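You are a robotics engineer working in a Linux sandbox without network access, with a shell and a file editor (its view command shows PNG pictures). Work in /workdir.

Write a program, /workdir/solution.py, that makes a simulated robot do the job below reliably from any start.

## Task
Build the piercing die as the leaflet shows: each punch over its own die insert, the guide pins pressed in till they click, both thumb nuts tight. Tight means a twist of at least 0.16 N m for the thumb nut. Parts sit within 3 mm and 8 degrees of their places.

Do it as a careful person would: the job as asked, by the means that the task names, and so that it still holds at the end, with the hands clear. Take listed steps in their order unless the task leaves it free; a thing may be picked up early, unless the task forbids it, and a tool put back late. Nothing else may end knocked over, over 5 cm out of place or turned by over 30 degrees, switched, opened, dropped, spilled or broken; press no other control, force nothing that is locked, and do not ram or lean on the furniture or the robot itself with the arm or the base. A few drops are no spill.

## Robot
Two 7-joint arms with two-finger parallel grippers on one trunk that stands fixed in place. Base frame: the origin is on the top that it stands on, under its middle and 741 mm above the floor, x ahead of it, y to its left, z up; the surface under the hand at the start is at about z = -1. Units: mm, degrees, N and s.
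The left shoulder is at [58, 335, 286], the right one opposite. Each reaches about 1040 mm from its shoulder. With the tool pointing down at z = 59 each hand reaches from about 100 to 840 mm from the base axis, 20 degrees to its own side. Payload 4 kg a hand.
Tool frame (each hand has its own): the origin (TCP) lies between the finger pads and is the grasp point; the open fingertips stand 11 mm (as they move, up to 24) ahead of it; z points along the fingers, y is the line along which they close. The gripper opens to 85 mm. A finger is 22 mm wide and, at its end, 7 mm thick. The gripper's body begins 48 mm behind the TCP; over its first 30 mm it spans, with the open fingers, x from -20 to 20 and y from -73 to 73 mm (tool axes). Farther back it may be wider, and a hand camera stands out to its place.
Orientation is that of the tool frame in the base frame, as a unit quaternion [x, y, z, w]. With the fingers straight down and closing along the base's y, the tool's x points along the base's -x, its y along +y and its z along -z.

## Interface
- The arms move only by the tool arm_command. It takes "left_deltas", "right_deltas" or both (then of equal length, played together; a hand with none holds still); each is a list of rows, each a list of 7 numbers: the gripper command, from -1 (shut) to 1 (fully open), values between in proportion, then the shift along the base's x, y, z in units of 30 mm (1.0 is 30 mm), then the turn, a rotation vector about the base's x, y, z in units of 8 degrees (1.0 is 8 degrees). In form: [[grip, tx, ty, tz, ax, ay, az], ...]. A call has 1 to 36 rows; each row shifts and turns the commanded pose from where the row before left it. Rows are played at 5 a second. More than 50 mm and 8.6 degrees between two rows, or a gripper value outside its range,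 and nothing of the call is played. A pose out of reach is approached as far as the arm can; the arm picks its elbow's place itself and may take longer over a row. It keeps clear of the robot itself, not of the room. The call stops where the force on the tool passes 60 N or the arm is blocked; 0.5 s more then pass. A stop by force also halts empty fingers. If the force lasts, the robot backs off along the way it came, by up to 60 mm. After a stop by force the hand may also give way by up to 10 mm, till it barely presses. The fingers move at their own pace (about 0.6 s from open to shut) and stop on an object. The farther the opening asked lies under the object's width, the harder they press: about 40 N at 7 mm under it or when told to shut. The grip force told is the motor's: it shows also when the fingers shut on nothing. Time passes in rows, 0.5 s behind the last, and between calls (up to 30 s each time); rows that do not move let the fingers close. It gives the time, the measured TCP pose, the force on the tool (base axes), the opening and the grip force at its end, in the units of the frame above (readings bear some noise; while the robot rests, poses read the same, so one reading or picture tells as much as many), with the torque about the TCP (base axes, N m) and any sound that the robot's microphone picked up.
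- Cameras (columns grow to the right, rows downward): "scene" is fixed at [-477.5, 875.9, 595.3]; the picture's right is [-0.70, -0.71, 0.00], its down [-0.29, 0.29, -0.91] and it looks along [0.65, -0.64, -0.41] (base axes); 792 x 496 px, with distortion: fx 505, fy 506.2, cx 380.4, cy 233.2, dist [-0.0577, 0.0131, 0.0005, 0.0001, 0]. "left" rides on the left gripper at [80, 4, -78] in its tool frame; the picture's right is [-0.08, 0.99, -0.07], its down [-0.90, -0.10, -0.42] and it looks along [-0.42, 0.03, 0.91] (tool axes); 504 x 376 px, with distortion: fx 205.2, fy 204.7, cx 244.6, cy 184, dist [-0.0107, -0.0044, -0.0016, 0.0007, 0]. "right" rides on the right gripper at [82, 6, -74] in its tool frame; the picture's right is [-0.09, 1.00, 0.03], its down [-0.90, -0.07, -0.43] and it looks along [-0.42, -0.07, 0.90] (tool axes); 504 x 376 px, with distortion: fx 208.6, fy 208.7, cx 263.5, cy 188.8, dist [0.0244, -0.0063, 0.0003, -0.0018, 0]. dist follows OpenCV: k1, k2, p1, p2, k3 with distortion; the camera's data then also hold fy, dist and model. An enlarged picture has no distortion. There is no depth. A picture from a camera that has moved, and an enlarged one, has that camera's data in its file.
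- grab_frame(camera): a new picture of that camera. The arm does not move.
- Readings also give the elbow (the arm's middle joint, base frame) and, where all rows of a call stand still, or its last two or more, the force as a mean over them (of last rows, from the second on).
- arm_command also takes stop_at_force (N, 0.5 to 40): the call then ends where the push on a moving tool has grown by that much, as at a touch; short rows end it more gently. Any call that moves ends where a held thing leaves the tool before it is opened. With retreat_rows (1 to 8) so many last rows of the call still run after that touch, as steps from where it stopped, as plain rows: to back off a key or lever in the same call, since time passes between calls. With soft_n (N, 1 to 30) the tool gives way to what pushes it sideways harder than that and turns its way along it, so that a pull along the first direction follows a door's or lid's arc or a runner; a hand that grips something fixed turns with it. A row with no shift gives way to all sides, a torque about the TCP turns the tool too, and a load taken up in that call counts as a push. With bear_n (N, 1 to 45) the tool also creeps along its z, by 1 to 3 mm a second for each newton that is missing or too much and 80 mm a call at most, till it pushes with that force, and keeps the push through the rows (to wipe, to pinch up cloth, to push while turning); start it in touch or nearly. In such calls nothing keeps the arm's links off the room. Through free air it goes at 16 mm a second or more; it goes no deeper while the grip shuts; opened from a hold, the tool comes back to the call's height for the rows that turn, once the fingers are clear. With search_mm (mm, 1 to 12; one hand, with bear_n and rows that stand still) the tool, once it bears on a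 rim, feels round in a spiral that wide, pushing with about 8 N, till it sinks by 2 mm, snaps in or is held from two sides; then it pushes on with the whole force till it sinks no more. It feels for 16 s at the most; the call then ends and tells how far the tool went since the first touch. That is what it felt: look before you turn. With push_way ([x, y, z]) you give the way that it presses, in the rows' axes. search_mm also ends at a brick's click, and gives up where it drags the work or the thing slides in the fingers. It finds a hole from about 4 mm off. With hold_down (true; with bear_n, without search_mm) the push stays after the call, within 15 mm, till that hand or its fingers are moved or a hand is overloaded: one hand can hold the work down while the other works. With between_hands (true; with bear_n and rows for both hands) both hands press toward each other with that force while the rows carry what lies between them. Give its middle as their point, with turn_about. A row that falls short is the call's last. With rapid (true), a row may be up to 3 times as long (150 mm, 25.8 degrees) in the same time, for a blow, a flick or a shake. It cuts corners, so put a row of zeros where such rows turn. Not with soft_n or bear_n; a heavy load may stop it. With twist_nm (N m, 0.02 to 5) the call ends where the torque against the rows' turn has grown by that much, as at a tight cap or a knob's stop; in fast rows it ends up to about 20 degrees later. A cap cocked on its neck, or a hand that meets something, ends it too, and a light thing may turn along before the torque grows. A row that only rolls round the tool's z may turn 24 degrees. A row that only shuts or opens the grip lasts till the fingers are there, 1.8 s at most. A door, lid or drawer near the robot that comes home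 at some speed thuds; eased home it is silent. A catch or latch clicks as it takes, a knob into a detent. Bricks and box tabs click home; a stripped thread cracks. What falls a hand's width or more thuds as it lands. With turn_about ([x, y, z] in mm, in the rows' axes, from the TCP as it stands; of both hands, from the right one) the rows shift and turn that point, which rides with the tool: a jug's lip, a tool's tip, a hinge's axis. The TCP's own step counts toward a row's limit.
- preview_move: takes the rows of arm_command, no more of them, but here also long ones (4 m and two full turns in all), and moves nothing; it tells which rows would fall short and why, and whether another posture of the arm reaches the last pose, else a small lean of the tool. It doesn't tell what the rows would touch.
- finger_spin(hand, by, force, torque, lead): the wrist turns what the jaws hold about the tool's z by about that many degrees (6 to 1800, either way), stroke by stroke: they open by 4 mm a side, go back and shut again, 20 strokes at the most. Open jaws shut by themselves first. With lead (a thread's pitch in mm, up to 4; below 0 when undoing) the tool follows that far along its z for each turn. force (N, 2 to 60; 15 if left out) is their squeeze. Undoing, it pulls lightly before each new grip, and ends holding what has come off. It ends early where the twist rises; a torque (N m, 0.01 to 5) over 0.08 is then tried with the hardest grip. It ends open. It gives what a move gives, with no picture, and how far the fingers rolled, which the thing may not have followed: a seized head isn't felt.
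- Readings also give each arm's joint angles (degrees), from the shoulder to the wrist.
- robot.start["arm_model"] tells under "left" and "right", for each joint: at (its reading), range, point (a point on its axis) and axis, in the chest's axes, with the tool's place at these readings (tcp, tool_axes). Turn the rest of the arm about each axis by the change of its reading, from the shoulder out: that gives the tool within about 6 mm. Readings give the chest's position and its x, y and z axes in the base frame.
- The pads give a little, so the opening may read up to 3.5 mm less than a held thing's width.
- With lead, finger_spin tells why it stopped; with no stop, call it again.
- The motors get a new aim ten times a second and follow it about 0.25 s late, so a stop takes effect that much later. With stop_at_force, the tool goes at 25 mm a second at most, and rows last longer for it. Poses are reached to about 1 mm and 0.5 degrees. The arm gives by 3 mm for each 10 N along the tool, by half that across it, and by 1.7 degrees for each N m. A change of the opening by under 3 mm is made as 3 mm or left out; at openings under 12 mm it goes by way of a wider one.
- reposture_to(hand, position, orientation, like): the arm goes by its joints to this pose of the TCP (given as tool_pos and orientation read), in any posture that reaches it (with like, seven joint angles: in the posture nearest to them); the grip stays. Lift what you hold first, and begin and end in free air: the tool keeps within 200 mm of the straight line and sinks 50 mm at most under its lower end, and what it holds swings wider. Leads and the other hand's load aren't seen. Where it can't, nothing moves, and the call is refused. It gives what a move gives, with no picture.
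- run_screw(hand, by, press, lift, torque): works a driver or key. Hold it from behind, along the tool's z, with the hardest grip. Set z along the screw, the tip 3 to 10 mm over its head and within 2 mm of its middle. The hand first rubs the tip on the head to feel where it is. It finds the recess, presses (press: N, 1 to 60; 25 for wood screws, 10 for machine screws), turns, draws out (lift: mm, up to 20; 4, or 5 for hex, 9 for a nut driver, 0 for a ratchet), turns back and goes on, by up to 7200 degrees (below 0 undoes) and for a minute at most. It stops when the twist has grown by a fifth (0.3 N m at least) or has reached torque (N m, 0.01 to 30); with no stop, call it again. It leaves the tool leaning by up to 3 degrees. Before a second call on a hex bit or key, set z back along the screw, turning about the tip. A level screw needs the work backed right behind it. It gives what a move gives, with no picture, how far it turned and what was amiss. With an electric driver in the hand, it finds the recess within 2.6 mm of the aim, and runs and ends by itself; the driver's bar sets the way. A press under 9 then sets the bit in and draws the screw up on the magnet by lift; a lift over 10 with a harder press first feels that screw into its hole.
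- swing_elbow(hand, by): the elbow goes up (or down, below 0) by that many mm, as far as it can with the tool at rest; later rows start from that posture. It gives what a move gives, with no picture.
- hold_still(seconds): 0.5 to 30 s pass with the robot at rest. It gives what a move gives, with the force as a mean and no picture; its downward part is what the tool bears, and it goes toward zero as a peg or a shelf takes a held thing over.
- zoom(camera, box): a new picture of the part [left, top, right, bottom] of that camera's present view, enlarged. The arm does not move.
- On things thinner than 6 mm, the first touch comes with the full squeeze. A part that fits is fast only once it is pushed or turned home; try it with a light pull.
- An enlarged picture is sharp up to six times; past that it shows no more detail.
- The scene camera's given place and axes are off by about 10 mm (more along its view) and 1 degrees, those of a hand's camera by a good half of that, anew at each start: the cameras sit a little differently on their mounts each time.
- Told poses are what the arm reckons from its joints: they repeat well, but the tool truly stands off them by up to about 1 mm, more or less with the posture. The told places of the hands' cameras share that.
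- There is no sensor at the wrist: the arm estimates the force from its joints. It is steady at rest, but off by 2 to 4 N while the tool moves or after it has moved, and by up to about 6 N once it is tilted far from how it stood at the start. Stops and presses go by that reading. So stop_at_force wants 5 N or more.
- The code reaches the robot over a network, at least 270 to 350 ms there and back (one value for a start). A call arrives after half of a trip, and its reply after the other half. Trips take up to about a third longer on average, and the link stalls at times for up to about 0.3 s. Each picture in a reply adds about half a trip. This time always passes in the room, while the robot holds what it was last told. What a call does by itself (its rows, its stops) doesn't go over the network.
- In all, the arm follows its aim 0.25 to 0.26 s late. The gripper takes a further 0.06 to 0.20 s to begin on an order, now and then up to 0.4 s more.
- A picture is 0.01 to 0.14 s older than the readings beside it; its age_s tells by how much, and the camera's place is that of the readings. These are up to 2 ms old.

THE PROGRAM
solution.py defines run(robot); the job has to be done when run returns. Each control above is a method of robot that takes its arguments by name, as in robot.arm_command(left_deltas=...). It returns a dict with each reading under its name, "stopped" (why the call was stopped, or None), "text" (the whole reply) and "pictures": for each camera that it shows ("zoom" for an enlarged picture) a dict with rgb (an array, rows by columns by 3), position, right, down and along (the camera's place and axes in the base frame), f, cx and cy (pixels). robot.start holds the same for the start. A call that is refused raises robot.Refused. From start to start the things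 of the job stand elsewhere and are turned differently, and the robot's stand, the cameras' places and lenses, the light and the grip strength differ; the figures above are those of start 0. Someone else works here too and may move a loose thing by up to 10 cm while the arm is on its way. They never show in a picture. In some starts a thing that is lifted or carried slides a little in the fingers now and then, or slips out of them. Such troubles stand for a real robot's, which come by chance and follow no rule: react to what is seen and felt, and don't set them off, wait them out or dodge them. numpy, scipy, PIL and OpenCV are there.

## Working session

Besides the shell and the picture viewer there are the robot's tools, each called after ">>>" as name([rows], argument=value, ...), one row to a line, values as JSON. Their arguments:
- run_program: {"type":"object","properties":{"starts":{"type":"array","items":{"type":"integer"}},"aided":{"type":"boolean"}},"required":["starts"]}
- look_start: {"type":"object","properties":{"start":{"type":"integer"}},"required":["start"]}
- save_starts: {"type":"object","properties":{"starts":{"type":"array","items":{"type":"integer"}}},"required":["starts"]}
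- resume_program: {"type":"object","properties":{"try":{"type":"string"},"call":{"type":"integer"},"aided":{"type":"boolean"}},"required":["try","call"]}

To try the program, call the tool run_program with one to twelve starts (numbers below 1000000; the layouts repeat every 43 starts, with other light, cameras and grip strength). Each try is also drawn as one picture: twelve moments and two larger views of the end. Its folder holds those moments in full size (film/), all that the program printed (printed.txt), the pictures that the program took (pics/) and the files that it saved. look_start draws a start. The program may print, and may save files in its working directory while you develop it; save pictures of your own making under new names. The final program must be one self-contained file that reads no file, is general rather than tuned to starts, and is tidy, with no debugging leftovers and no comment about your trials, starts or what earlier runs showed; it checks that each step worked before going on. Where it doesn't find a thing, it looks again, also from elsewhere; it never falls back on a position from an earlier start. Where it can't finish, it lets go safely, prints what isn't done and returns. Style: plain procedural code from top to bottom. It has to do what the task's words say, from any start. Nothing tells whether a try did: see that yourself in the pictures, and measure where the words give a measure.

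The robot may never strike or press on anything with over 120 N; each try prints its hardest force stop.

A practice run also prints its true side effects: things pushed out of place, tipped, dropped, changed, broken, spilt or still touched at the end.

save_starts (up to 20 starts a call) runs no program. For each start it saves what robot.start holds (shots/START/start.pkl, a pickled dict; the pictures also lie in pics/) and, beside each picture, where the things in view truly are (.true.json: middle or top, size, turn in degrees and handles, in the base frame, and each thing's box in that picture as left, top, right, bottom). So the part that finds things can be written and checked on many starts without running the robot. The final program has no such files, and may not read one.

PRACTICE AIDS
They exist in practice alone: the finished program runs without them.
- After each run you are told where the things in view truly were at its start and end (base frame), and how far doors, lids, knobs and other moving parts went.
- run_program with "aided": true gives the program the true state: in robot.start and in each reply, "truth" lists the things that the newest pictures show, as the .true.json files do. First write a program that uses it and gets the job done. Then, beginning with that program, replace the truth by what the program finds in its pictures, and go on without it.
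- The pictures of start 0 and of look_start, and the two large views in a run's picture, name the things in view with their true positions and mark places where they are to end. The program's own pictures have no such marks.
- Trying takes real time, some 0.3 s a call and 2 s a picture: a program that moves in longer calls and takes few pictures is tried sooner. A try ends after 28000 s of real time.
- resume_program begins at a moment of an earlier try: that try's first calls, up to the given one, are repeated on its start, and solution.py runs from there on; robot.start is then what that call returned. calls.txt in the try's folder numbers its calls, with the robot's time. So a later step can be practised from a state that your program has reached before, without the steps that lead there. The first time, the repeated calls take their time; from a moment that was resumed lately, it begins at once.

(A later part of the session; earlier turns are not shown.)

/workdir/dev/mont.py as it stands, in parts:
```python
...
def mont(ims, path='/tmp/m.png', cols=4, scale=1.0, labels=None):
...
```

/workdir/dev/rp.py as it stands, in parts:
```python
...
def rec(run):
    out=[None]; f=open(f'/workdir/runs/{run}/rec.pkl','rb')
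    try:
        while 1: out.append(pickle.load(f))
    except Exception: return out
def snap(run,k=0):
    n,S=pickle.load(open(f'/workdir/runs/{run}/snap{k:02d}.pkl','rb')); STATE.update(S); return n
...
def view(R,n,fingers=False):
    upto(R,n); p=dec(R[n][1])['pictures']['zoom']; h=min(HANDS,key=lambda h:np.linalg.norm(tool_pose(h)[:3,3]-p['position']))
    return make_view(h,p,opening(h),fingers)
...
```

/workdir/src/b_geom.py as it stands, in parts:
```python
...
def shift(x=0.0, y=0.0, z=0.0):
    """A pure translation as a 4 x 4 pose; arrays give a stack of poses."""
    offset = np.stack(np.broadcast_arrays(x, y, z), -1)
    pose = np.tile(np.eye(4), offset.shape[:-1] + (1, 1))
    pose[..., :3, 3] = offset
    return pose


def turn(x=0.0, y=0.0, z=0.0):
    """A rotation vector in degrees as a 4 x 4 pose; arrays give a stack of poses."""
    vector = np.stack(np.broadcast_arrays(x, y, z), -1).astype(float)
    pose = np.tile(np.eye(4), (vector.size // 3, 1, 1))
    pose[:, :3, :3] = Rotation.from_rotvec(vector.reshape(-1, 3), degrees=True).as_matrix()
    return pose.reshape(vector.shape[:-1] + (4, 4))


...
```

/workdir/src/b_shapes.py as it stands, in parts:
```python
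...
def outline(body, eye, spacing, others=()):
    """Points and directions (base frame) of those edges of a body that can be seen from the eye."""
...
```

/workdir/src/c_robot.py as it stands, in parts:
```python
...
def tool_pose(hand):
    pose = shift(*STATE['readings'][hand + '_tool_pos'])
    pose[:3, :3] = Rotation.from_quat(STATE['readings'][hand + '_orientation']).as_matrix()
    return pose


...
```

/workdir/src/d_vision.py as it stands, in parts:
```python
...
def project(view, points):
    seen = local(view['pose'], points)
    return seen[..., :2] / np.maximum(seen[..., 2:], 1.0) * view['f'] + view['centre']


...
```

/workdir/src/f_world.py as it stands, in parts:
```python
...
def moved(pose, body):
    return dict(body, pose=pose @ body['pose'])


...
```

```bash
cd /workdir && cat src/d_vision.py src/f_world.py src/h_plan.py
```

```text
# ---------------------------------------------------------------- seeing

def camera_pose(picture):
    u, _, v = np.linalg.svd(np.c_[picture['right'], picture['down'], picture['along']])
    pose = shift(*picture['position'])
    pose[:3, :3] = u @ v
    return pose


def project(view, points):
    seen = local(view['pose'], points)
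    return seen[..., :2] / np.maximum(seen[..., 2:], 1.0) * view['f'] + view['centre']


def sample(view, points):
    """Colour and validity (RGBA) of the picture at a two-dimensional array of points."""
    return cv2.remap(view['image'], project(view, points).astype(np.float32), None, cv2.INTER_LINEAR)


def in_view(view, points):
    points = np.reshape(points, (1, -1, 3))
    return sample(view, points)[0, :, 3] == 255 if points.size else np.zeros(0, bool)


def brightness(pixels):
    return np.log(pixels[..., :3].astype(np.float32) + 15)


def paint(canvas, view, points, value):
    """Fills the outline that a convex set of points has in the view."""
    points = points[local(view['pose'], points)[:, 2] > 5]
    if len(points):
        cv2.fillConvexPoly(canvas, cv2.convexHull(np.round(project(view, points)).astype(np.int32)), value)


def make_view(hand, picture, width, fingers=False):
    """An enlarged picture with its corrected camera; the fingers count as not valid, unless they are wanted."""
    camera = STATE['cameras'][hand]
    tool = camera_pose(picture) @ np.linalg.inv(camera['told'])
    view = dict(hand=hand, tool=tool, width=width, pose=tool @ camera['mount'], f=picture['f'] * camera['scale'],
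                centre=np.array([picture['cx'], picture['cy']]) - 0.5)
    valid = np.full(picture['rgb'].shape[:2], 255, np.uint8)
    for low, high in () if fingers else finger_boxes(width):
        grow = 0.5 * np.sign(high - low)
        paint(valid, view, apply(tool, box_points(low - grow, high + grow, 1000)), 0)
    return dict(view, image=np.dstack([cv2.GaussianBlur(picture['rgb'], (0, 0), 0.7), valid]))


def stitch(tiles):
    """Joins pictures taken from one place into one that looks straight down."""
    eye = tiles[0]['pose'][:3, 3]
    view = dict(tiles[0], pose=shift(*eye) @ turn(x=180), f=520)
    warps = [np.diag([view['f'], view['f'], 1]) @ view['pose'][:3, :3].T @ tile['pose'][:3, :3]
             @ np.c_[np.eye(3, 2), np.r_[-tile['centre'], tile['f']]] for tile in tiles]
    frame = np.array([[(0, 0), (504, 0), (0, 376), (504, 376)]], float)
    corners = np.clip(np.hstack([cv2.perspectiveTransform(frame, warp) for warp in warps])[0], -480, 480)
    view['centre'] = -corners.min(0)
    size = tuple(np.ptp(corners, axis=0).astype(int).tolist())
    total, weights = 0, 1e-3
    for tile, warp in zip(tiles, warps):
        warp = np.c_[np.eye(3, 2), np.r_[view['centre'], 1]] @ warp
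        inside = cv2.distanceTransform(np.pad(tile['image'][2:-2, 2:-2, 3], 2), cv2.DIST_L2, 3)
        weight = cv2.warpPerspective(inside, warp, size)[..., None]
        total = total + weight * cv2.warpPerspective(tile['image'], warp, size)
        weights = weights + weight
    view['image'] = np.round(total / weights).astype(np.uint8)
    view['image'][..., 3:] = 255 * (weights > 3)
    return view


def find_edges(view, points, ways, reach, shiny):
    """Looks across each edge for a step in the picture; on a shiny thing a step in hue counts most.

    Gives the direction looked along, the step's offset in mm, how sure it is (0 to 1), which points are in view,
    and the size of a pixel there.
    """
    rays = points - view['pose'][:3, 3]
    across = unit(np.cross(rays, ways))
    along = unit(np.cross(across, rays))
    pixel = np.maximum(rays @ view['pose'][:3, 2], 1)[:, None] / view['f']
    reach = np.maximum(reach, 1.5 * pixel)
    pitch = np.maximum(0.6 * pixel, reach / 14)
    count = int((reach / pitch).max()) + 5
    ticks = np.arange(-count, count + 1)
    line = points[:, None] + (ticks * pitch)[..., None] * across[:, None]
    pixels = np.float32([sample(view, line + (k * pixel * along)[:, None]) for k in (-1.5, 0, 1.5)])
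    valid = pixels[..., 3].min(0) == 255
    shades = pixels[..., :3] / (pixels[..., :3].mean((0, 2), keepdims=True) + 15)
    if shiny:
        shades = np.concatenate([0.25 * shades, 1.5 * hue(brightness(pixels))], -1)
    slope = np.linalg.norm((shades[:, :, 2:] - shades[:, :, :-2]).mean(0), axis=2)
    skew = np.linalg.norm(shades[2] - shades[0], axis=2)[:, 2:-2] * pitch / (1.5 * pixel)
    before, at, after = slope[:, :-2], slope[:, 1:-1], slope[:, 2:]
    rise = at - cv2.erode(slope, np.ones((1, 7), np.uint8))[:, 1:-1]
    offsets = (ticks[2:-2] + np.clip((before - after) / np.minimum(2 * (before + after) - 4 * at, -1e-9), -1, 1)) * pitch
    peaks = (at >= before) & (at > after) & (skew < 0.6 * at + 0.01) & valid[:, :-4] & valid[:, 4:]
    sure = peaks * rise ** 2 / (rise ** 2 + min(0.04, 2 * np.median(slope) + 0.005) ** 2)
    best = np.arange(len(points)), (sure * rise ** 0.3 * np.exp(-(offsets / reach) ** 2)).argmax(1)
    return across, offsets[best], sure[best], valid[:, count - 2:count + 3].all(1), pixel[:, 0]


def edge_equations(view, points, ways, reach, pivot, shiny=False):
    """Weighted rows and offsets that tie a small motion about the pivot to the steps found in a picture."""
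    across, offset, sure, valid, pixel = find_edges(view, points, ways, reach, shiny)
    spread = np.maximum(0.35 * reach, 0.6 * pixel)
    weight = sure * valid / np.sqrt(1 + (offset / spread) ** 4) / (0.2 + pixel)
    rows = np.c_[across, np.radians(np.cross(points - pivot, across))]
    hits = sure * np.exp(-(offset / np.maximum(0.5, pixel)) ** 2)
    return rows * weight[:, None], offset * weight, hits[valid]


def fit(body, views, reaches, others=(), slack=(30, 30, 30, 60, 60, 60)):
    """Moves a body, within about slack (mm, degrees), until its edges lie on those in the pictures.

    Each view may be off by the arm's small errors. The result tells which share of the edges was found (match) and
    how much edge was in view (length).
    """
    fitted, shiny = dict(body), body['kind'] == 'guide pin'
    spacing = float(np.clip(SHAPES[body['kind']]['extent'] / 35, 1.5, 5))
    eyes = np.array([view['pose'][:3, 3] for view in views])
    give = np.r_[slack, np.full(3 * len(views), min(0.8, 0.02 + 0.002 * np.ptp(eyes, axis=0).max()))]
    drifts = np.zeros((len(views), 3))
    for reach in reaches:
        rows, hits = [np.diag(1 / give)], [[]]
        offsets = [np.r_[step_between(fitted['pose'], body['pose']), -drifts.ravel()] / give]
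        for k, view in enumerate(views):
            points, ways = outline(fitted, view['pose'][:3, 3], spacing, others)
            shown = in_view(view, points)
            if shown.any():
                block, offset, hit = edge_equations(view, points[shown] + drifts[k], ways[shown], reach,
                                                    fitted['pose'][:3, 3], shiny)
                rows.append(np.c_[block, block[:, :3] @ np.eye(3, drifts.size, 3 * k)])
                offsets.append(offset)
                hits.append(hit)
        rows, hits = np.vstack(rows), np.concatenate(hits)
        step = np.linalg.solve(rows.T @ rows, rows.T @ np.concatenate(offsets))
        drifts += step[6:].reshape(-1, 3)
        fitted.update(pose=nudged(fitted['pose'], step), length=len(hits) * spacing,
                      match=hits.sum() / (len(hits) + 1) / (0.8 if shiny else 1))
    return fitted


def edge_maps(view, centre, half, pitch):
    """How well each of eight edge directions is borne out, as seen on the level plane through centre."""
    ticks = np.arange(-half, half + 1) * pitch
    pixels = sample(view, centre + np.stack([*np.meshgrid(ticks, ticks, indexing='ij'), np.zeros((len(ticks),) * 2)], -1))
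    shades = cv2.GaussianBlur(brightness(pixels), (0, 0), 0.6)
    dy, dx = cv2.Sobel(shades, -1, 1, 0), cv2.Sobel(shades, -1, 0, 1)
    valid = cv2.erode(pixels[..., 3], np.ones((5, 5), np.uint8)) == 255
    cos2, sin2 = (dx * dx - dy * dy).sum(2) * valid, (2 * dx * dy).sum(2) * valid
    power = np.hypot(cos2, sin2) + 1e-9
    sure = power / (power + 0.15 ** 2) * np.sqrt(power / cv2.dilate(power, np.ones((3, 3), np.uint8)))
    maps = []
    for angle in np.radians(np.arange(0, 360, 45)):
        agree = np.maximum(0, (cos2 * np.cos(angle) + sin2 * np.sin(angle)) / power) ** 3 * sure
        maps.append((cv2.blur(cv2.dilate(agree, np.ones((3, 3), np.uint8)), (3, 3)) - 0.35) * valid)
    return np.array(maps, np.float32)


def search(guesses, views, reach, step, lifts=(0,), others=(), touching=None):
    """Slides each guess over a level grid, reach (x, y) to either side, and gives each at its best place, best first.

    With touching, only places count at which the body comes close to that point.
    """
    centre = np.mean([guess['pose'][:3, 3] for guess in guesses], 0)
    pitch = step / 2
    half = int((max(reach) + 1.6 * max(SHAPES[guess['kind']]['extent'] for guess in guesses)) / pitch) + 12
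    xs, ys = (np.arange(-(r // step), r // step + 1) * step for r in reach)
    scores = np.zeros((len(guesses), len(lifts), len(xs), len(ys)), np.float32)
    for view in views:
        eye, maps = view['pose'][:3, 3], edge_maps(view, centre, half, pitch).ravel()
        for guess, score in zip(guesses, scores):
            points, ways = outline(guess, eye, 2.5 * step, others)
            rays = points - eye
            across = np.cross(rays, ways)
            layer = np.round(np.arctan2(across[:, 1], across[:, 0]) * 8 / np.pi).astype(np.int32) % 8
            for k, lift in enumerate(lifts):
                grow = (eye[2] - centre[2]) / np.maximum(-rays[:, 2:] - lift, 1)
                i, j = (np.clip(np.round((eye[n] - centre[n] + (rays[:, n:n + 1] + ticks) * grow) / pitch) + half,
                                0, 2 * half).astype(np.int32) for n, ticks in enumerate((xs, ys)))
                score[k] += maps.take(((layer[:, None] * (2 * half + 1) + i) * (2 * half + 1))[:, :, None] + j[:, None]).sum(0)
    found = []
    offsets = np.stack(np.meshgrid(lifts, xs, ys, indexing='ij'), -1).reshape(-1, 3)[:, (1, 2, 0)]
    for guess, score in zip(guesses, scores.reshape(len(guesses), -1)):
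        if touching is not None:
            score -= np.maximum(distance_to(guess, touching - offsets) - 10, 0) * 10
        found.append(dict(guess, pose=shift(*offsets[score.argmax()]) @ guess['pose'], score=score.max()))
    return sorted(found, key=lambda body: -body['score'])


# ---------------------------------------------------------------- what stands where

def place_of(body):
    return body['pose'][:3, 3]


def moved(pose, body):
    return dict(body, pose=pose @ body['pose'])


def near(bodies, point, distance):
    return [body for body in bodies if distance_to(body, point) < distance]


def die():
    """The shoe, once it is found, and the parts built onto it."""
    shoe = STATE['shoe']
    return [shoe] + [moved(shoe['pose'], part) for part in STATE['built']] if shoe else []


def scene(without=None):
    return [body for body in STATE['robot parts'] + STATE['fixtures'] + die() + STATE['loose'] if body is not without]


def forget(part):
    STATE['loose'] = [other for other in STATE['loose'] if other is not part]


def floor_at(points):
    """Height of the nearest surface under each point that a part can rest on."""
    drop = points[..., 2] - STATE['table']
    for body in STATE['fixtures'] + die():
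        drop = np.minimum(drop, first_hit(body, points, -UP))
    return points[..., 2] - drop


def gap_under(body):
    points = apply(body['pose'], skin(body['kind']))
    points = points[points[:, 2] < points[:, 2].min() + 2]
    return (points[:, 2] - floor_at(points + 5 * UP)).min()


def clutter_distance(points):
    """Level distance to the nearest area that is not bare table."""
    cells = np.clip(((points[..., :2] - MAP_CORNER) / MAP_CELL).astype(int), 0, MAP_SIZE // MAP_CELL - 1)
    return STATE['clutter'][cells[..., 0], cells[..., 1]]


# ---------------------------------------------------------------- planning grips and ways

@lru_cache(64)
def hand_hull(width, gap=0):
    """Points all over the hand (tool frame) as it shuts by gap to width, each with the distance that it has to keep.

    The corners of the pads come first.
    """
    boxes = [(box, 0.9, 100) for box in finger_boxes(width)[::5]]
    boxes += zip(finger_boxes(width + gap), (0.9, 1.5, 2.5, 2.5, 3) * 2, (5, 6, 9, 9, 11) * 2)
    boxes += [(box, 5, 14) for box in (((66, -24, -116), (102, 24, -73)), ((-57, -25, -122), (66, 25, -78)))]
    boxes += [(box, 10, 28) for box in (((-40, -40, -130), (40, 40, -82)), ((-45, -45, -170), (77, 45, -130)),
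                                        ((-42, -42, -360), (42, 42, -170)))]
    return np.vstack([np.insert(box_points(*box, spacing), 3, margin, 1) for box, margin, spacing in boxes])


def boxed(bodies):
    """The bodies, each with the middle and the half sizes of a box around it."""
    skins = [apply(body['pose'], skin(body['kind'])) for body in bodies]
    return [(body, (points.max(0) + points.min(0)) / 2, np.ptp(points, axis=0) / 2) for body, points in zip(bodies, skins)]


def crowding(tools, hull, obstacles, comfort=0.3):
    """A cost for each tool pose that grows as the hull comes close to anything; infinite if it touches."""
    x, y, z = np.moveaxis(tools[:, :3, :3] @ hull[:, :3].T + tools[:, :3, 3:], 1, 0)
    least, heed = hull[:, 3] / 3, 2 * hull[:, 3] + comfort
    rooms = [((z - STATE['table'] - least) / (heed - least)).min(1)]
    lowest = z - heed
    for body, middle, half in obstacles:
        i, j = np.nonzero(lowest < middle[2] + half[2])
        close = np.maximum(np.abs(x[i, j] - middle[0]) - half[0], np.abs(y[i, j] - middle[1]) - half[1]) < heed[j]
        if close.any():
            i, j = i[close], j[close]
            distances = distance_to(body, np.c_[x[i, j], y[i, j], z[i, j]]) - 3 * (body['kind'] == 'leaflet')
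            rooms.append(np.ones(len(tools)))
            np.minimum.at(rooms[-1], i, (distances - least[j]) / (heed - least)[j])
    low = z < STATE['table'] + CLUTTER_HEIGHT
    low[low] = clutter_distance(np.c_[x[low], y[low]]) == 0
    return np.where(np.array(rooms) > 0, 12 * np.maximum(0, 1 - np.array(rooms)) ** 2, np.inf).sum(0) + 4 * low.any(1)


def strain(hand, tools):
    """A cost for each tool pose that grows toward the ends of the joints; infinite if it is out of reach."""
    joints = joints_for(hand, tools) * (SIDE[hand], 1, 1, 1, 1, 1, 1)
    slack = np.minimum(joints - JOINT_LOW, JOINT_HIGH - joints)
    return np.where(slack > 0, 2 * np.exp(-np.abs(slack) / 8), np.inf).sum(-1) + np.abs(joints[..., 6]) / 300


def turning(hand, tools):
    """A small cost for each tool pose that is turned against the present one."""
    return np.minimum(1, 4 * np.linalg.norm((tools - tool_pose(hand))[:, :3, :3], axis=(1, 2)))


def roomiest(hand, tools, costs, hull, obstacles):
    """Cost and index of the best of the tool poses to be come at from above; the cost is infinite if none will do."""
    costs = np.where((tools[:, 2, 2] < -0.45) & (np.abs(tools[:, 2, 1]) < 0.2), costs, np.inf)
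    if (usable := np.isfinite(costs)).any():
        costs[usable] += np.where(np.isfinite(crowding(tools[usable], hull[:16], obstacles)), 0, np.inf)
    if (usable := np.isfinite(costs)).any():
        costs[usable] += (1, 0.5) @ strain(hand, shift(z=[[0], [90]]) @ tools[usable])
    best = np.inf, 0
    for batch in np.array_split(np.argsort(costs), 1 + len(costs) // 6):
        total = costs[batch]
        for lift in (0, HOVER):
            batch, total = batch[total < best[0] - 0.2], total[total < best[0] - 0.2]
            if len(batch):
                total = total + crowding(shift(z=lift) @ tools[batch], hull, obstacles)
        if len(batch):
            best = min(best, (total.min(), batch[total.argmin()]))
    return best


@lru_cache(None)
def grips(kind):
    """The ways to hold a part, best first: cost, width, extra opening, and the tool's pose in the part's frame."""
    form = SHAPES[kind]
    _, _, z0, z1, a, b, _ = form['solids'][0]
    leans = (12, 25) if 'plate' in kind else (12, 25, 38, 52, 65, 78, 90) + (105, 120, 135, 180) * (not form['flips'])
    across = [(0.09 * min(abs(lean), abs(abs(lean) - 90)), 2 * (b or a), (0, -3.5, 3.5, -6.5, 6.5),
               shift(z=max(z1 - 5.7, (z0 + z1) / 2)) @ turn(z=spin) @ turn(x=180) @ turn(y=lean))
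              for lean in (0, *leans, *np.negative(leans)) for spin in ((0, 180) if form['fold'] == 1 else (0,))]
    end_to_end = [(4, form['top'] - form['foot'], (0, -5, 5, -8.5, 8.5), turn(x=way)) for way in (90, -90)]
    found = [(cost + 0.3 * (6.5 - sink + abs(aside) + 12 - gap), width, gap, pose @ shift(aside, 0, sink - fingertip(width)))
             for cost, width, asides, pose in across + end_to_end if width < 60
             for aside, sink, gap in product(asides, (2.5, 4.5, 6.5), (12, 5))]
    return sorted(found, key=lambda grip: grip[0])


def alike(kind, poses):
    """All poses in which a part looks the same as in the given ones, along a new first axis."""
    form = SHAPES[kind]
    if not form['fold']:
        poses = poses @ turn(z=np.degrees(np.arctan2(poses[:, 2, 1], poses[:, 2, 0] + 0.01)))
    turns = turn(z=np.arange(0, 360, 360 / (form['fold'] or 24)))
    if form['flips']:
        turns = np.vstack([turns, turns @ turn(x=180)])
    return poses @ turns[:, None]


def access(part, poses, costs):
    """A function that tells, for a grip and a hand, the cost and the pose of the best of these poses of the part."""
    kind = part['kind']
    obstacles = boxed(near(scene(part), poses[0, :3, 3], 150) + STATE['robot parts'])
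    poses = alike(kind, poses)
    costs, poses = np.tile(costs, len(poses)), poses.reshape(-1, 4, 4)

    @lru_cache(None)
    def best_for(number, hand):
        _, width, gap, grip = grips(kind)[number]
        cost, index = roomiest(hand, poses @ grip, costs + turning(hand, poses @ grip), hand_hull(width, gap), obstacles)
        return cost, poses[index]
    return best_for


def access_here(part):
    return access(part, part['pose'][None], [0])


def access_to_seat(part, step):
    """A part may be let go somewhat over its place once it is guided, but the higher, the more it costs."""
    kind, place, entry = step
    guided = entry - place[2] - SHAPES[kind]['foot']
    rises = np.zeros(1) if kind == 'thumb nut' else np.arange(0, min(19, guided - 3.5), 3)
    best_for = access(part, STATE['shoe']['pose'] @ shift(*place) @ shift(z=rises), 12 * rises / guided)

    def square_on(number, hand):
        grip = grips(kind)[number][3]
        return best_for(number, hand) if np.allclose([*grip[:2, 3], grip[2, 2]], (0, 0, -1)) else (np.inf, None)
    return square_on if kind == 'thumb nut' else best_for


def plan_move(kind, source, target):
    """The cheapest way to take a part from a source to a target (as given by access) in one grip, or None."""
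    best, lowest = None, 60
    for (number, (cost, width, gap, grip)), hand in product(enumerate(grips(kind)), HANDS):
        if cost + 1.5 < lowest and cost + target(number, hand)[0] < lowest:
            total = cost + target(number, hand)[0] + source(number, hand)[0]
            if total < lowest:
                lowest = total
                best = dict(cost=total, hand=hand, width=width, gap=gap, grip=grip, source=source(number, hand)[1],
                            target=target(number, hand)[1])
    return best


def free_spots(part):
    """Points of the table or a board with much room around them, well within reach, best first."""
    grid = level_grid((180, -560), (520, 561), 20).reshape(-1, 3)
    grid[:, 2] = floor_at(grid + 14 * UP)
    room = np.min([distance_to(body, grid + 14 * UP) for body in scene(part) if SHAPES[body['kind']]['colour'] != 'wood']
                  + [clutter_distance(grid)], 0)
    around = grid[:, None] + box_points((-36, -36, 50), (36, 36, 50), 6)
    merits = np.minimum(room, 90) * (np.ptp(floor_at(around), axis=1) < 1) - np.abs(grid[:, 1]) / 15
    spots = []
    while len(spots) < 4 and merits.max() > 10:
        spots.append(grid[merits.argmax()])
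        merits *= np.linalg.norm(grid - spots[-1], axis=1) > 110
    return spots


def access_to_spot(part, seat=None):
    """Access to a free spot to which a part can be moved, turned so that it can best go on to its seat; or None."""
    kind, source, best, lowest = part['kind'], access_here(part), None, np.inf
    for spot in free_spots(part):
        poses, costs = np.array([body['pose'] for body in resting(kind, spot + 0.5 * UP, (0, 90), coarse=True)]), []
        for pose in poses:
            onward = seat and plan_move(kind, access(part, pose[None], [0]), seat)
            may_topple = pose[2, 2] > 0.5 and ('punch' in kind or 'pin' in kind)
            costs.append(12 * may_topple + (onward['cost'] if onward else 35 * bool(seat)))
        target = access(part, poses, costs)
        plan = plan_move(kind, source, target)
        if plan and plan['cost'] < lowest:
            best, lowest = target, plan['cost']
        if lowest < 35:
            break
    return best


def raised(pose, height):
    return shift(z=max(0, STATE['table'] + height - pose[2, 3])) @ pose


def swing(hand, start, end):
    """The poses that the tool passes when all joints turn evenly."""
    return tool_for(hand, np.linspace(joints_for(hand, start), joints_for(hand, end), 30))


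def neutral(hand, bearing):
    """An easy pose high over the table, in a direction from the shoulder."""
    return shift(*SHOULDER[hand][:2]) @ turn(z=bearing) @ pointing((350, 0, 330), 0)


def plan_route(hand, goal):
    """The poses between which the arm swings by its joints, from above where it is to above the goal."""
    start, held = tool_pose(hand), STATE['held']
    hull = hand_hull(round(opening(hand)))
    if held:
        hull = np.vstack([hull, np.insert(apply(held['pose'], skin(held['kind'])), 3, 3, 1)])
    obstacles, best, lowest = boxed(scene()), None, np.inf
    for detour, height in product((0, 1), range(100, 341, 40)):
        route = [raised(start, height), raised(goal, height)]
        if detour:
            route[1:1] = [neutral(hand, joints_for(hand, pose)[0]) for pose in route]
        cost = height / 60 + 4 * detour
        if cost > lowest or np.isinf(strain(hand, np.array(route[int(route[0][2, 3] == start[2, 3]):]))).any():
            continue
        for first, last in zip(route, route[1:]):
            cost += crowding(swing(hand, first, last), hull, obstacles, 30).max()
        for low, high in ((start, route[0]), (goal, route[-1])):
            cost += crowding(np.linspace(low, high, 6), hull, boxed(STATE['robot parts'])).max()
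        if cost < lowest:
            best, lowest = route, cost
    return best or [start, neutral(hand, joints_for(hand, start)[0]), neutral(hand, joints_for(hand, goal)[0]), goal]
```

```bash
cd /workdir && cat dev/hooks.py dev/mk.sh dev/lg.sh dev/rp.py dev/lib.py dev/ed.py dev/exp2.py; ls runs; df -h /workdir | tail -1
```

```text
# ======== DEV HOOKS (not in the final program)
import pickle as _pk, time as _tm, traceback as _tb, sys as _sys, os as _os, resource as _rs
np.set_printoptions(precision=1,suppress=True,linewidth=200)
_D=dict(depth=0,n=0,log=None,rec=None,truth=None)
def _L(*a):
    _D['log'].write('%4d %6.1f %s%s\n'%(_D['n'],STATE.get('readings',{}).get('t',0),' '*_D['depth'],' '.join(map(str,a)))); _D['log'].flush()
def _pose(T):
    return '[%.1f %.1f %.1f t%.1f h%.1f]'%(*T[:3,3],angle_between(T[:3,2],UP),heading_of(T))
def _s(x):
    if isinstance(x,dict):
        if 'kind' in x: return '<%s %s m%.2f/%d>'%(x['kind'],_pose(x['pose']),x.get('match',0),x.get('length',0))
        if 'grip' in x: return '<plan %s c%.1f w%.0f gap%d grip%s target%s>'%(x['hand'],x['cost'],x['width'],x['gap'],_pose(np.linalg.inv(x['grip'])),_pose(x['target']))
        return 'v%s'%x.get('n','') if 'image' in x else '{}'
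    if isinstance(x,np.ndarray): return _pose(x) if x.shape==(4,4) else str(x) if x.size<7 else 'arr'
    if isinstance(x,(list,tuple)): return '('+' '.join(_s(e) for e in x[:4])+')'
    if isinstance(x,float): return '%.1f'%x
    return 'fn' if callable(x) else str(x)
def _wrap(name,post=None,enter=False):
    f=globals().get(name)
    if f is None: return
    def g(*a,**k):
        head=name+' '+' '.join(_s(x) for x in a); t=_tm.process_time()
        if name in('do_step',) and _D['rec']:
            _pk.dump((_D['n'],{k:v for k,v in STATE.items() if k!='robot'}|{'readings':{k:v for k,v in STATE['readings'].items() if k!='pictures'}}),open('snap%02d.pkl'%len(STATE['built']),'wb'))
        if enter: _L('>',head)
        _D['depth']+=1
        try: r=f(*a,**k)
        finally: _D['depth']-=1
        t=_tm.process_time()-t
        _L('< '+name if enter else head,'->',_s(r),post(*a) if post else '','cpu%.0f'%t if t>1 else ''); return r
    globals()[name]=g
for _n in 'explore do_step fit_part pick_up set_aside seek line_up lower press screw_on put_down finish push_home dislodge'.split(): _wrap(_n,enter=True)
for _n in 'travel find_fixture access_to_spot'.split(): _wrap(_n)
def _tru(step,*a):
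    T=_D['truth'] or []; sh=[t for t in T if 'shoe' in t['name']]
    if not sh: return ''
    S=shift(*sh[0]['centre'][:2],sh[0]['foot_top_z'][0]+22)@turn(z=sh[0]['yaw'])
    return 'TRUE '+' '.join('%s t%s'%(np.round(local(S,t['centre'])-step[1]),t.get('tilt')) for t in T if all(w in t['name'] for w in step[0].split()) and np.linalg.norm(local(S,t['centre'])-step[1])<70)
_wrap('seen_in_place',_tru)
_wrap('calibrate',lambda h:(step_between(STATE['cameras'][h]['told'],STATE['cameras'][h]['mount']),round(STATE['cameras'][h]['scale'],4),_s(STATE['shoe'])))
_wrap('adjust_camera',lambda h,v,s,*a:[round(float(b['match']),2) for b in s])
_wrap('recheck',lambda p,*a:_s(p)); _wrap('check_grip',lambda *a:_s(STATE['held'])); _wrap('locate_shoe',lambda *a:_s(STATE['shoe']))
_wrap('find_parts',lambda *a:'missing %s\n'%missing_kinds()+'\n'.join('      '+_s(b) for b in STATE['loose']))
_call=call
def call(control,**a):
    try: r=_call(control,**a)
    except STATE['robot'].Refused as e:
        _L('REFUSED',control,e)
        if _D['rec']: _pk.dump((control,None),_D['rec'])
        _D['n']+=1; raise
    _D['n']+=1
    if r.get('truth'): _D['truth']=r['truth']
    if _D['rec']:
        q=dict(r); q['pictures']={c:dict(p,rgb=cv2.imencode('.png',p['rgb'],[cv2.IMWRITE_PNG_COMPRESSION,1])[1]) for c,p in (r.get('pictures') or {}).items()}; _pk.dump((control,q),_D['rec']); _D['rec'].flush()
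    ex=[l[:150] for l in r['text'].split('\n') if not l.startswith(('left_','right_','chest','t:','stops so','head pan')) and 'joints allow' not in l] if control!='zoom' else []
    opt={k:v for k,v in a.items() if k in('stop_at_force','bear_n','search_mm','by','torque','twist_nm','soft_n')}
    h=a.get('hand') or ('left' if 'left_deltas' in a else 'right')
    if ex or opt: _L(' .',control[:3],opt,r[h+'_tool_pos'],'F',r[h+'_ft_force'],'M',r[h+'_ft_torque'][2],'w',r[h+'_gripper_width'],*ex)
    return r
_zoomed=zoomed
def zoomed(*a,**k): return dict(_zoomed(*a,**k),n=_D['n'])
_run=run
def run(robot):
    _D.update(log=open('log.txt','w'),rec=open('rec.pkl','wb')); _pk.dump(dict(robot.start),open('start.pkl','wb'))
    try: _run(robot)
    except Exception: _L(_tb.format_exc()); print(_tb.format_exc()[-300:])
    finally: _L('END cpu',round(_tm.process_time()),'MB',_rs.getrusage(0).ru_maxrss//1024,'built',len(STATE['built']))
#!/bin/bash
cd /workdir; cat src/*.py > solution.py; [ "$1" = final ] || cat dev/hooks.py $@ >> solution.py; python -m pyflakes solution.py 2>/dev/null; python -c "import ast;ast.parse(open('/workdir/solution.py').read())"; wc -l solution.py
#!/bin/bash
# lg.sh run_start from to
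awk -v a=${2:-0} -v b=${3:-99999} '$1+0>=a && $1+0<=b && $1 ~ /^[0-9]/ {$2=""; print}' /workdir/runs/$1/log.txt | sed -E "s/np.float64//g; s/array//g; s/stopped in row [0-9]+ \((left|right) hand\): //; s/the force on the tool changed by as much.*/TOUCH/; s/; the commanded pose.*//; s/the (left|right) tool went since the first touch/went/; s/'stop_at_force': /saf/; s/, / /g; s/ +/ /g; s/locate_shoe \((v[0-9]+)\) \(.*\) ->/shoe \1/; s/ t0.0//g; s/ M -?[0-9.]+ w/ w/; s/it sank and bears.*/SANK/; s/recheck <[^>]*>/recheck/" | grep -v "travel .* True\|> pick_up\|< lower\|> lower\|< press\|> line_up\|< line_up -> True\|< do_step" | cut -c1-${W:-170}
exec(open('/workdir/dev/lib.py').read())
def rec(run):
    out=[None]; f=open(f'/workdir/runs/{run}/rec.pkl','rb')
    try:
        while 1: out.append(pickle.load(f))
    except Exception: return out
def snap(run,k=0):
    n,S=pickle.load(open(f'/workdir/runs/{run}/snap{k:02d}.pkl','rb')); STATE.update(S); return n
def dec(r): return dict(r,pictures={c:dict(p,rgb=cv2.imdecode(p['rgb'],1)) for c,p in r['pictures'].items()})
def upto(R,n):
    for c,r in R[1:n+1]:
        if r: STATE['readings'].update(r)
def view(R,n,fingers=False):
    upto(R,n); p=dec(R[n][1])['pictures']['zoom']; h=min(HANDS,key=lambda h:np.linalg.norm(tool_pose(h)[:3,3]-p['position']))
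    return make_view(h,p,opening(h),fingers)
class Replay:
    class Refused(Exception): pass
    def __init__(s,R,n,end=10**9): s.R=R; s.n=n; s.end=end
    def __getattr__(s,name):
        def f(**a):
            s.n+=1
            if s.n>=len(s.R) or s.n>s.end or s.R[s.n][0]!=name: raise StopIteration((s.n,name))
            if s.R[s.n][1] is None: raise s.Refused()
            return dec(s.R[s.n][1])
        return f
import glob,pickle,time,sys,os
for _f in sorted(glob.glob('/workdir/src/*.py')): exec(compile(open(_f).read(),_f,'exec'))
sys.path.insert(0,"/workdir/dev"); from mont import mont
np.set_printoptions(precision=2,suppress=True,linewidth=170)
cv2.setNumThreads(1)
S5=[0, 1, 2, 3, 7, 9, 11, 12, 14, 15, 18, 19]
CAL=pickle.load(open('/workdir/dev/cal3.pkl','rb'))
C5=pickle.load(open('/workdir/dev/c5.pkl','rb'))
def st_tool(s,h):
    T=shift(*s[h+'_tool_pos']); T[:3,:3]=Rotation.from_quat(s[h+'_orientation']).as_matrix(); return T
def load5(s,cal=True):
    L=pickle.load(open(f'/workdir/runs/005_start{s}/log.pkl','rb')); STATE['cameras']={}
    for h in HANDS:
        e=[e for e in L if e['tag']==h+' grip 8'][0]
        told=np.linalg.inv(st_tool(e['state'],h))@camera_pose(e['pic']); c=CAL[s,h][0][6:]*cal
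        STATE['cameras'][h]=dict(told=told,mount=told@shift(*c[:3])@turn(*-c[3:6]),scale=1+c[6]/100)
    if cal: STATE['cameras']={h:dict(C5[s,h]) for h in HANDS}
    STATE['table']=CAL[s,'left'][1][2]-22
    return L
def ev(e): return make_view(e['hand'],e['pic'],e['state'][e['hand']+'_gripper_width'])
def survey5(s):
    L=load5(s)
    return [stitch([ev(e) for e in L if e['tag']==f'{h} survey {k}']) for h in HANDS for k in range(6)]
def drawn(view,bodies,col=(0,255,0),sp=3,others=()):
    im=(view['image'][...,:3]*(0.5+0.5*(view['image'][...,3:]>0))).astype(np.uint8)
    for b in bodies:
        for p in project(view,outline(b,view['pose'][:3,3],sp,[o for o in others if o is not b])[0]):
            if np.all(np.abs(p)<5000): cv2.circle(im,tuple(np.int32(p*16)),8,col,-1,cv2.LINE_AA,4)
    return im
def crop(view,im,X,r=40,sc=3):
    u=project(view,X); return cv2.resize(cv2.getRectSubPix(im,(2*r,2*r),(float(u[0]),float(u[1]))),None,fx=sc,fy=sc,interpolation=cv2.INTER_CUBIC)
def yaw_of(T): return np.degrees(np.arctan2(T[1,0],T[0,0]))
import re
def sub(p,a,b,n=1):
    p='/workdir/src/'+p; s=open(p).read(); assert a in s,(p,a); open(p,'w').write(s.replace(a,b) if n==0 else s.replace(a,b,n))
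def fn(p,name,new):
    """replace a top-level function"""
    p='/workdir/src/'+p; s=open(p).read(); m=re.search(r'^def '+name+r'\(.*?(?=^\S|\Z)(?<!\A)',s,re.S|re.M)
    a=s.index('def '+name+'('); m=re.search(r'\n\n\n(?=\S)|\n*\Z',s[a:]); open(p,'w').write(s[:a]+new.strip('\n')+s[a+m.start():])
np.set_printoptions(precision=1,suppress=True,linewidth=170)
def show(tag,h,r): print(tag,r[h+'_tool_pos'],tool_pose(h)[:2,2]*57,'F',np.array(r.get(h+'_mean force',r[h+'_ft_force'])),r[h+'_ft_torque'],r.get('heard',''),(r['stopped'] or '')[20:70])
def run(robot):
    STATE.update(robot=robot,readings=dict(robot.start),grip={h:0 for h in HANDS}); STATE['aim']={h:tool_pose(h) for h in HANDS}
    h=min(HANDS,key=lambda h:tool_pose(h)[2,3]); show('start',h,robot.start); F0=np.array(robot.start[h+'_ft_force']); A=tool_pose(h)[1,3]<-200
    for f in (10,16,22,28,34,40,45):
        if A: r=play(h,[np.zeros(6)]*6,bear_n=f,soft_n=2); show(f,h,r)
        else:
            r=play(h,[np.zeros(6)]*5,bear_n=f); show(f,h,r)
            if 'heard' in r: break
            d=(np.array(r[h+'_ft_force'])-F0)*(.15,.15,0)
            r=play(h,[np.r_[d,0,0,0]]+[np.zeros(6)]*4,bear_n=f); show('  eased',h,r)
        if 'heard' in r: break
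002_start0
003_start0
004_start16
004_start43
004_start9
005_start0
005_start1
005_start11
005_start12
005_start14
005_start15
005_start18
005_start19
005_start2
005_start3
005_start7
005_start9
006_start11
007_start1
007_start12
007_start15
007_start18
007_start3
007_start9
008_start3
009_start15
010_start15
011_start15
012_start1
012_start12
012_start15
012_start18
012_start3
012_start9
013_start15
014_start1
/dev/vda        252G  4.4G   77G   6% /
```

```bash
cd /workdir && dev/lg.sh 012_start12 269 425 | head -90
```

```text
269 seen_in_place (large insert (40 0 -1) 0) 5.9 -> <large insert [40.0 0.1 -1.0 t0.5 h-0.0] m0.96/172> TRUE [ 0. 0. -0.] t0
269 < fit_part -> True cpu1
269 > do_step (guide pin (-39 -42 3) 0)
269 > set_aside <guide pin [570.7 230.0 4.8 t119.2 h-167.9] m0.82/487> fn
269 access_to_spot <guide pin [570.7 230.0 4.8 t119.2 h-167.9] m0.82/487> fn -> fn cpu4
276 recheck (v276) -> True <guide pin [570.9 230.9 4.4 t118.1 h-168.4] m0.98/144>
281 recheck (v281) -> True <guide pin [571.2 230.8 5.3 t118.2 h-168.6] m0.87/147>
283 . arm {saf8} [586.1 233.0 21.8] F [-1.7 0.9 0.1] w 26.4
284 recheck (v281 v284) -> True <guide pin [570.4 230.6 4.3 t117.9 h-171.1] m0.91/291>
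287 < pick_up -> <plan left c32.4 w14 gap12 grip[-10.6 -0.0 20.1 t75.0 h-180.0] target[180.0 0.0 -1.4 t90.0 h-25.3]>
287 > put_down left [180.0 0.0 -1.4 t90.0 h-25.3]
291 check_grip left -> True <guide pin [-10.9 -0.1 20.6 t75.4 h180.0] m0.95/97>
293 . arm {saf6} [184.9 1.8 22.0] F [-0.5 -0.3 0.9] w 14.0 TOUCH
294 . arm {saf6} [184.9 1.7 22.0] F [-0.5 -0.5 0.4] w 14.0 TOUCH
296 < put_down -> None
296 < set_aside -> True cpu5
296 > fit_part <guide pin [179.9 -0.2 -0.6 t90.1 h-121.3] m0.95/97> (guide pin (-39 -42 3) 0) fn
301 recheck (v301) -> True <guide pin [180.0 -3.3 -1.9 t90.0 h-64.8] m0.67/127>
303 . arm {saf8} [194.1 3.1 18.8] F [0.2 3.1 3.0] w 26.4
304 recheck (v301 v304) -> True <guide pin [181.9 -2.4 -0.4 t90.3 h-148.6] m0.89/237>
307 < pick_up -> <plan left c22.5 w14 gap12 grip[0.7 -0.0 26.5 t128.0 h-0.0] target[318.6 -115.2 23.1 h-142.9]>
308 REFUSED reposture_to it found no way there; nothing moved
312 check_grip left -> True <guide pin [2.2 0.2 21.5 t128.5 h0.0] m1.04/58>
313 shoe v313 True <shoe [298.6 -168.4 14.1 h-157.3] m0.67/1097>
315 check_grip left -> True <guide pin [2.5 0.4 21.5 t128.4 h0.0] m1.05/58>
316 shoe v316 True <shoe [298.9 -168.1 14.2 h-157.2] m0.68/1061>
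318 . arm {saf9} [333.0 -104.0 43.1] F [1.3 3.4 2.2] w 14.0 TOUCH
319 . arm {saf9} [333.3 -104.1 40.0] F [1.6 2.9 1.7] w 14.0 TOUCH
320 . arm {saf9} [333.3 -104.2 39.7] F [1.3 2.6 3.1] w 14.0 TOUCH
321 . arm {'bear_n': 10 'search_mm': 1.5} [333.2 -103.7 37.6] F [0.0 2.3 12.2] w 13.6 went: [0.0 0.4 -2.0]
322 . arm {saf9} [333.4 -103.8 37.6] F [-0.5 3.7 18.2] w 13.6
323 . arm {'bear_n': 10 'search_mm': 3} [332.4 -102.5 38.3] F [3.3 -0.3 10.6] w 13.6 went: [-1.2 1.4 0.7]
324 . arm {saf9} [332.6 -102.5 38.1] F [2.5 1.8 18.7] w 13.6
326 travel left [333.5 -103.5 63.6 t128.4 h-142.6] -> False
326 < line_up -> False
328 travel left [333.5 -103.5 63.6 t128.4 h-142.6] -> False
328 < line_up -> False
329 > put_down left [180.0 -3.3 -1.9 t90.0 h114.6]
330 REFUSED reposture_to it found no way there; nothing moved
332 travel left [190.1 1.9 58.5 t141.6 h25.3] -> False
333 travel left [190.1 1.9 31.5 t141.6 h25.3] -> False
334 . arm {saf6} [187.2 4.1 19.0] F [-0.6 2.7 3.3] w 13.6 TOUCH
335 . arm {saf6} [187.2 4.2 19.0] F [-0.7 2.4 3.5] w 13.6 TOUCH
337 < put_down -> None
337 < fit_part -> False
337 > fit_part <guide pin [177.2 -1.5 0.7 t90.4 h-83.4] m1.05/58> (guide pin (-39 -42 3) 0) fn
340 recheck (v340) -> True <guide pin [173.5 -2.8 -0.2 t91.1 h-110.3] m0.81/127>
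342 . arm {saf8} [187.0 7.0 19.7] F [1.1 3.5 3.7] w 26.4
343 recheck (v340 v343) -> True <guide pin [173.1 -3.0 -0.2 t90.0 h44.1] m0.96/238>
344 < pick_up -> None
344 < fit_part -> False
344 > fit_part <guide pin [173.1 -3.0 -0.2 t90.0 h44.1] m0.96/238> (guide pin (-39 -42 3) 0) fn
346 recheck (v346) -> True <guide pin [173.8 -2.4 -0.1 t89.8 h29.1] m0.90/126>
348 . arm {saf8} [187.0 7.1 19.5] F [0.7 4.1 2.5] w 26.4
349 recheck (v346 v349) -> True <guide pin [173.7 -2.4 -0.1 t89.8 h25.3] m0.95/238>
350 < pick_up -> None
350 < fit_part -> False
350 > fit_part <guide pin [173.7 -2.4 -0.1 t89.8 h25.3] m0.95/238> (guide pin (-39 -42 3) 0) fn
352 recheck (v352) -> True <guide pin [173.7 -2.6 0.1 t89.9 h25.3] m0.92/127>
354 . arm {saf8} [187.2 7.1 19.3] F [0.6 2.8 1.7] w 26.4
355 recheck (v352 v355) -> True <guide pin [173.2 -2.7 -0.1 t90.0 h80.5] m0.97/240>
358 < pick_up -> <plan left c15.7 w14 gap12 grip[-2.3 -0.0 26.5 t128.0 h-0.0] target[318.6 -114.3 23.2 h-127.7]>
359 REFUSED reposture_to it found no way there; nothing moved
363 check_grip left -> True <guide pin [-0.4 0.3 25.2 t128.4 h0.0] m1.01/64>
364 shoe v364 True <shoe [298.5 -168.6 14.0 h-157.3] m0.68/1195>
365 travel left [330.4 -99.5 48.9 t128.4 h-127.6] -> False
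365 < line_up -> False
368 check_grip left -> True <guide pin [-0.2 -0.3 25.2 t128.4 h-0.0] m1.05/66>
369 shoe v369 True <shoe [298.5 -168.6 14.2 h-157.2] m0.68/1199>
371 check_grip left -> True <guide pin [2.4 0.2 22.0 t128.1 h0.0] m0.98/61>
372 shoe v372 True <shoe [298.5 -168.5 14.1 h-157.2] m0.68/1181>
373 travel left [329.9 -100.0 44.8 t128.1 h-127.6] -> False
373 < line_up -> False
376 check_grip left -> True <guide pin [2.7 0.2 22.0 t128.1 h0.0] m1.01/58>
377 shoe v377 True <shoe [298.1 -168.6 14.2 h-157.3] m0.67/1199>
379 check_grip left -> True <guide pin [2.5 0.5 22.0 t128.1 h0.0] m1.01/60>
380 shoe v380 True <shoe [298.5 -168.3 14.3 h-157.3] m0.68/1170>
382 . arm {saf9} [327.2 -97.2 43.6] F [1.3 1.5 3.7] w 14.0 TOUCH
383 . arm {saf9} [326.8 -97.7 43.9] F [1.3 1.4 3.9] w 14.0 TOUCH
384 . arm {'bear_n': 10 'search_mm': 1.5} [325.8 -96.9 42.5] F [2.8 -0.2 9.8] w 14.0 went: [-1.2 0.9 -1.0]
385 . arm {saf9} [325.9 -96.5 42.6] F [2.6 1.7 3.0] w 14.0 TOUCH
386 . arm {saf9} [325.8 -95.6 42.8] F [2.7 2.7 3.7] w 14.0 TOUCH
387 . arm {'bear_n': 10 'search_mm': 3} [326.3 -99.5 40.8] F [2.5 -0.1 10.0] w 13.6 went: [0.4 -3.5 -2.2]
388 . arm {saf9} [326.1 -98.4 40.8] F [2.3 1.8 3.8] w 13.6 TOUCH
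389 . arm {saf9} [327.0 -98.4 40.7] F [2.9 2.1 2.6] w 13.6 TOUCH
390 > put_down left [173.7 -2.6 0.1 t89.9 h24.8]
391 REFUSED reposture_to it found no way there; nothing moved
395 check_grip left -> True <guide pin [1.3 0.0 20.1 t110.6 h0.1] m0.96/63>
399 . arm {saf6} [179.6 0.2 19.9] F [-0.4 2.4 3.1] w 13.6 TOUCH
400 . arm {saf6} [179.6 0.1 19.8] F [-0.7 3.0 7.9] w 13.6
```

```bash
cd /workdir && cat dev/mont.py; cat > /tmp/a.py <<'E'
exec(open('/workdir/dev/rp.py').read())
R=rec('012_start12'); snap('012_start12',3)
ims=[]
def P(x,z,t): return shift(x,0,z)@turn(y=t)
for n,cands in ((312,[(0.7,26.5,128),(2.2,21.5,128.5)]),(363,[(-2.3,26.5,128),(-0.4,25.2,128.4)]),(371,[(-0.2,25.2,128.4),(2.4,22,128.1)]),(379,[(-0.2,25.2,128.4),(2.5,22,128.1)])):
    v=view(R,n); v=moved(np.linalg.inv(tool_pose(v['hand'])),v)
    im=v['image'][...,:3].copy(); ims.append(im.copy())
    for c,col in zip(cands,((0,255,0),(255,0,255))):
        for sg in (1,):
            T=P(c[0],c[1],c[2]); 
            b=dict(kind='guide pin',pose=T)
            for p in project(v,outline(b,v['pose'][:3,3],0.7)[0]): cv2.circle(im,tuple(np.int32(p*16)),10,col,-1,cv2.LINE_AA,4)
    ims.append(im)
    print(n,v['pose'][:3,3],[t for t in R[n][1].get('truth',[]) if 'pin' in t['name']], tool_pose(v['hand'])[:3])
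mont(ims,cols=4)
E
python /tmp/a.py
```

```text
import numpy as np, cv2
from PIL import Image
def mont(ims, path='/tmp/m.png', cols=4, scale=1.0, labels=None):
    ims=[np.ascontiguousarray(i) if i.ndim==3 else np.dstack([i]*3) for i in ims]
    if scale!=1: ims=[cv2.resize(i,None,fx=scale,fy=scale,interpolation=cv2.INTER_AREA if scale<1 else cv2.INTER_CUBIC) for i in ims]
    h=max(i.shape[0] for i in ims); w=max(i.shape[1] for i in ims)
    cols=min(cols,len(ims)); rows=(len(ims)+cols-1)//cols
    W=np.zeros((rows*h,cols*w,3),np.uint8)
    for k,i in enumerate(ims):
        i=i.copy()
        if labels: cv2.putText(i,str(labels[k]),(3,13),0,0.45,(255,255,0),1,cv2.LINE_AA)
        W[k//cols*h:k//cols*h+i.shape[0],k%cols*w:k%cols*w+i.shape[1]]=i
    Image.fromarray(W).save(path)
312 [ 78.54   0.14 -71.14] [{'name': 'guide pin', 'centre': [557.0, 305.0, 11.0], 'size': [14.0, 14.0, 26.0], 'yaw': -177.0, 'tilt': 90, 'foot_top_z': [2.0, 20.0]}] [[  -0.49   -0.61   -0.63  333.6 ]
 [  -0.37    0.8    -0.48 -103.5 ]
 [   0.79   -0.     -0.61   67.4 ]]
363 [ 78.7    0.56 -70.97] [{'name': 'guide pin', 'centre': [557.0, 305.0, 11.0], 'size': [14.0, 14.0, 26.0], 'yaw': -177.0, 'tilt': 90, 'foot_top_z': [2.0, 20.0]}] [[ -0.39  -0.78  -0.49 328.1 ]
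 [ -0.49   0.63  -0.61 -96.8 ]
 [  0.78   0.01  -0.62  68.4 ]]
371 [ 78.85   0.64 -70.66] [{'name': 'guide pin', 'centre': [557.0, 305.0, 11.0], 'size': [14.0, 14.0, 26.0], 'yaw': -177.0, 'tilt': 90, 'foot_top_z': [2.0, 20.0]}] [[ -0.39  -0.78  -0.49 328.  ]
 [ -0.49   0.62  -0.61 -97.3 ]
 [  0.78   0.01  -0.62  49.5 ]]
379 [ 78.96   0.84 -70.96] [{'name': 'guide pin', 'centre': [557.0, 305.0, 11.0], 'size': [14.0, 14.0, 26.0], 'yaw': -177.0, 'tilt': 90, 'foot_top_z': [2.0, 20.0]}] [[ -0.38  -0.78  -0.5  327.2 ]
 [ -0.49   0.62  -0.61 -97.7 ]
 [  0.79   0.01  -0.62  45.  ]]
```

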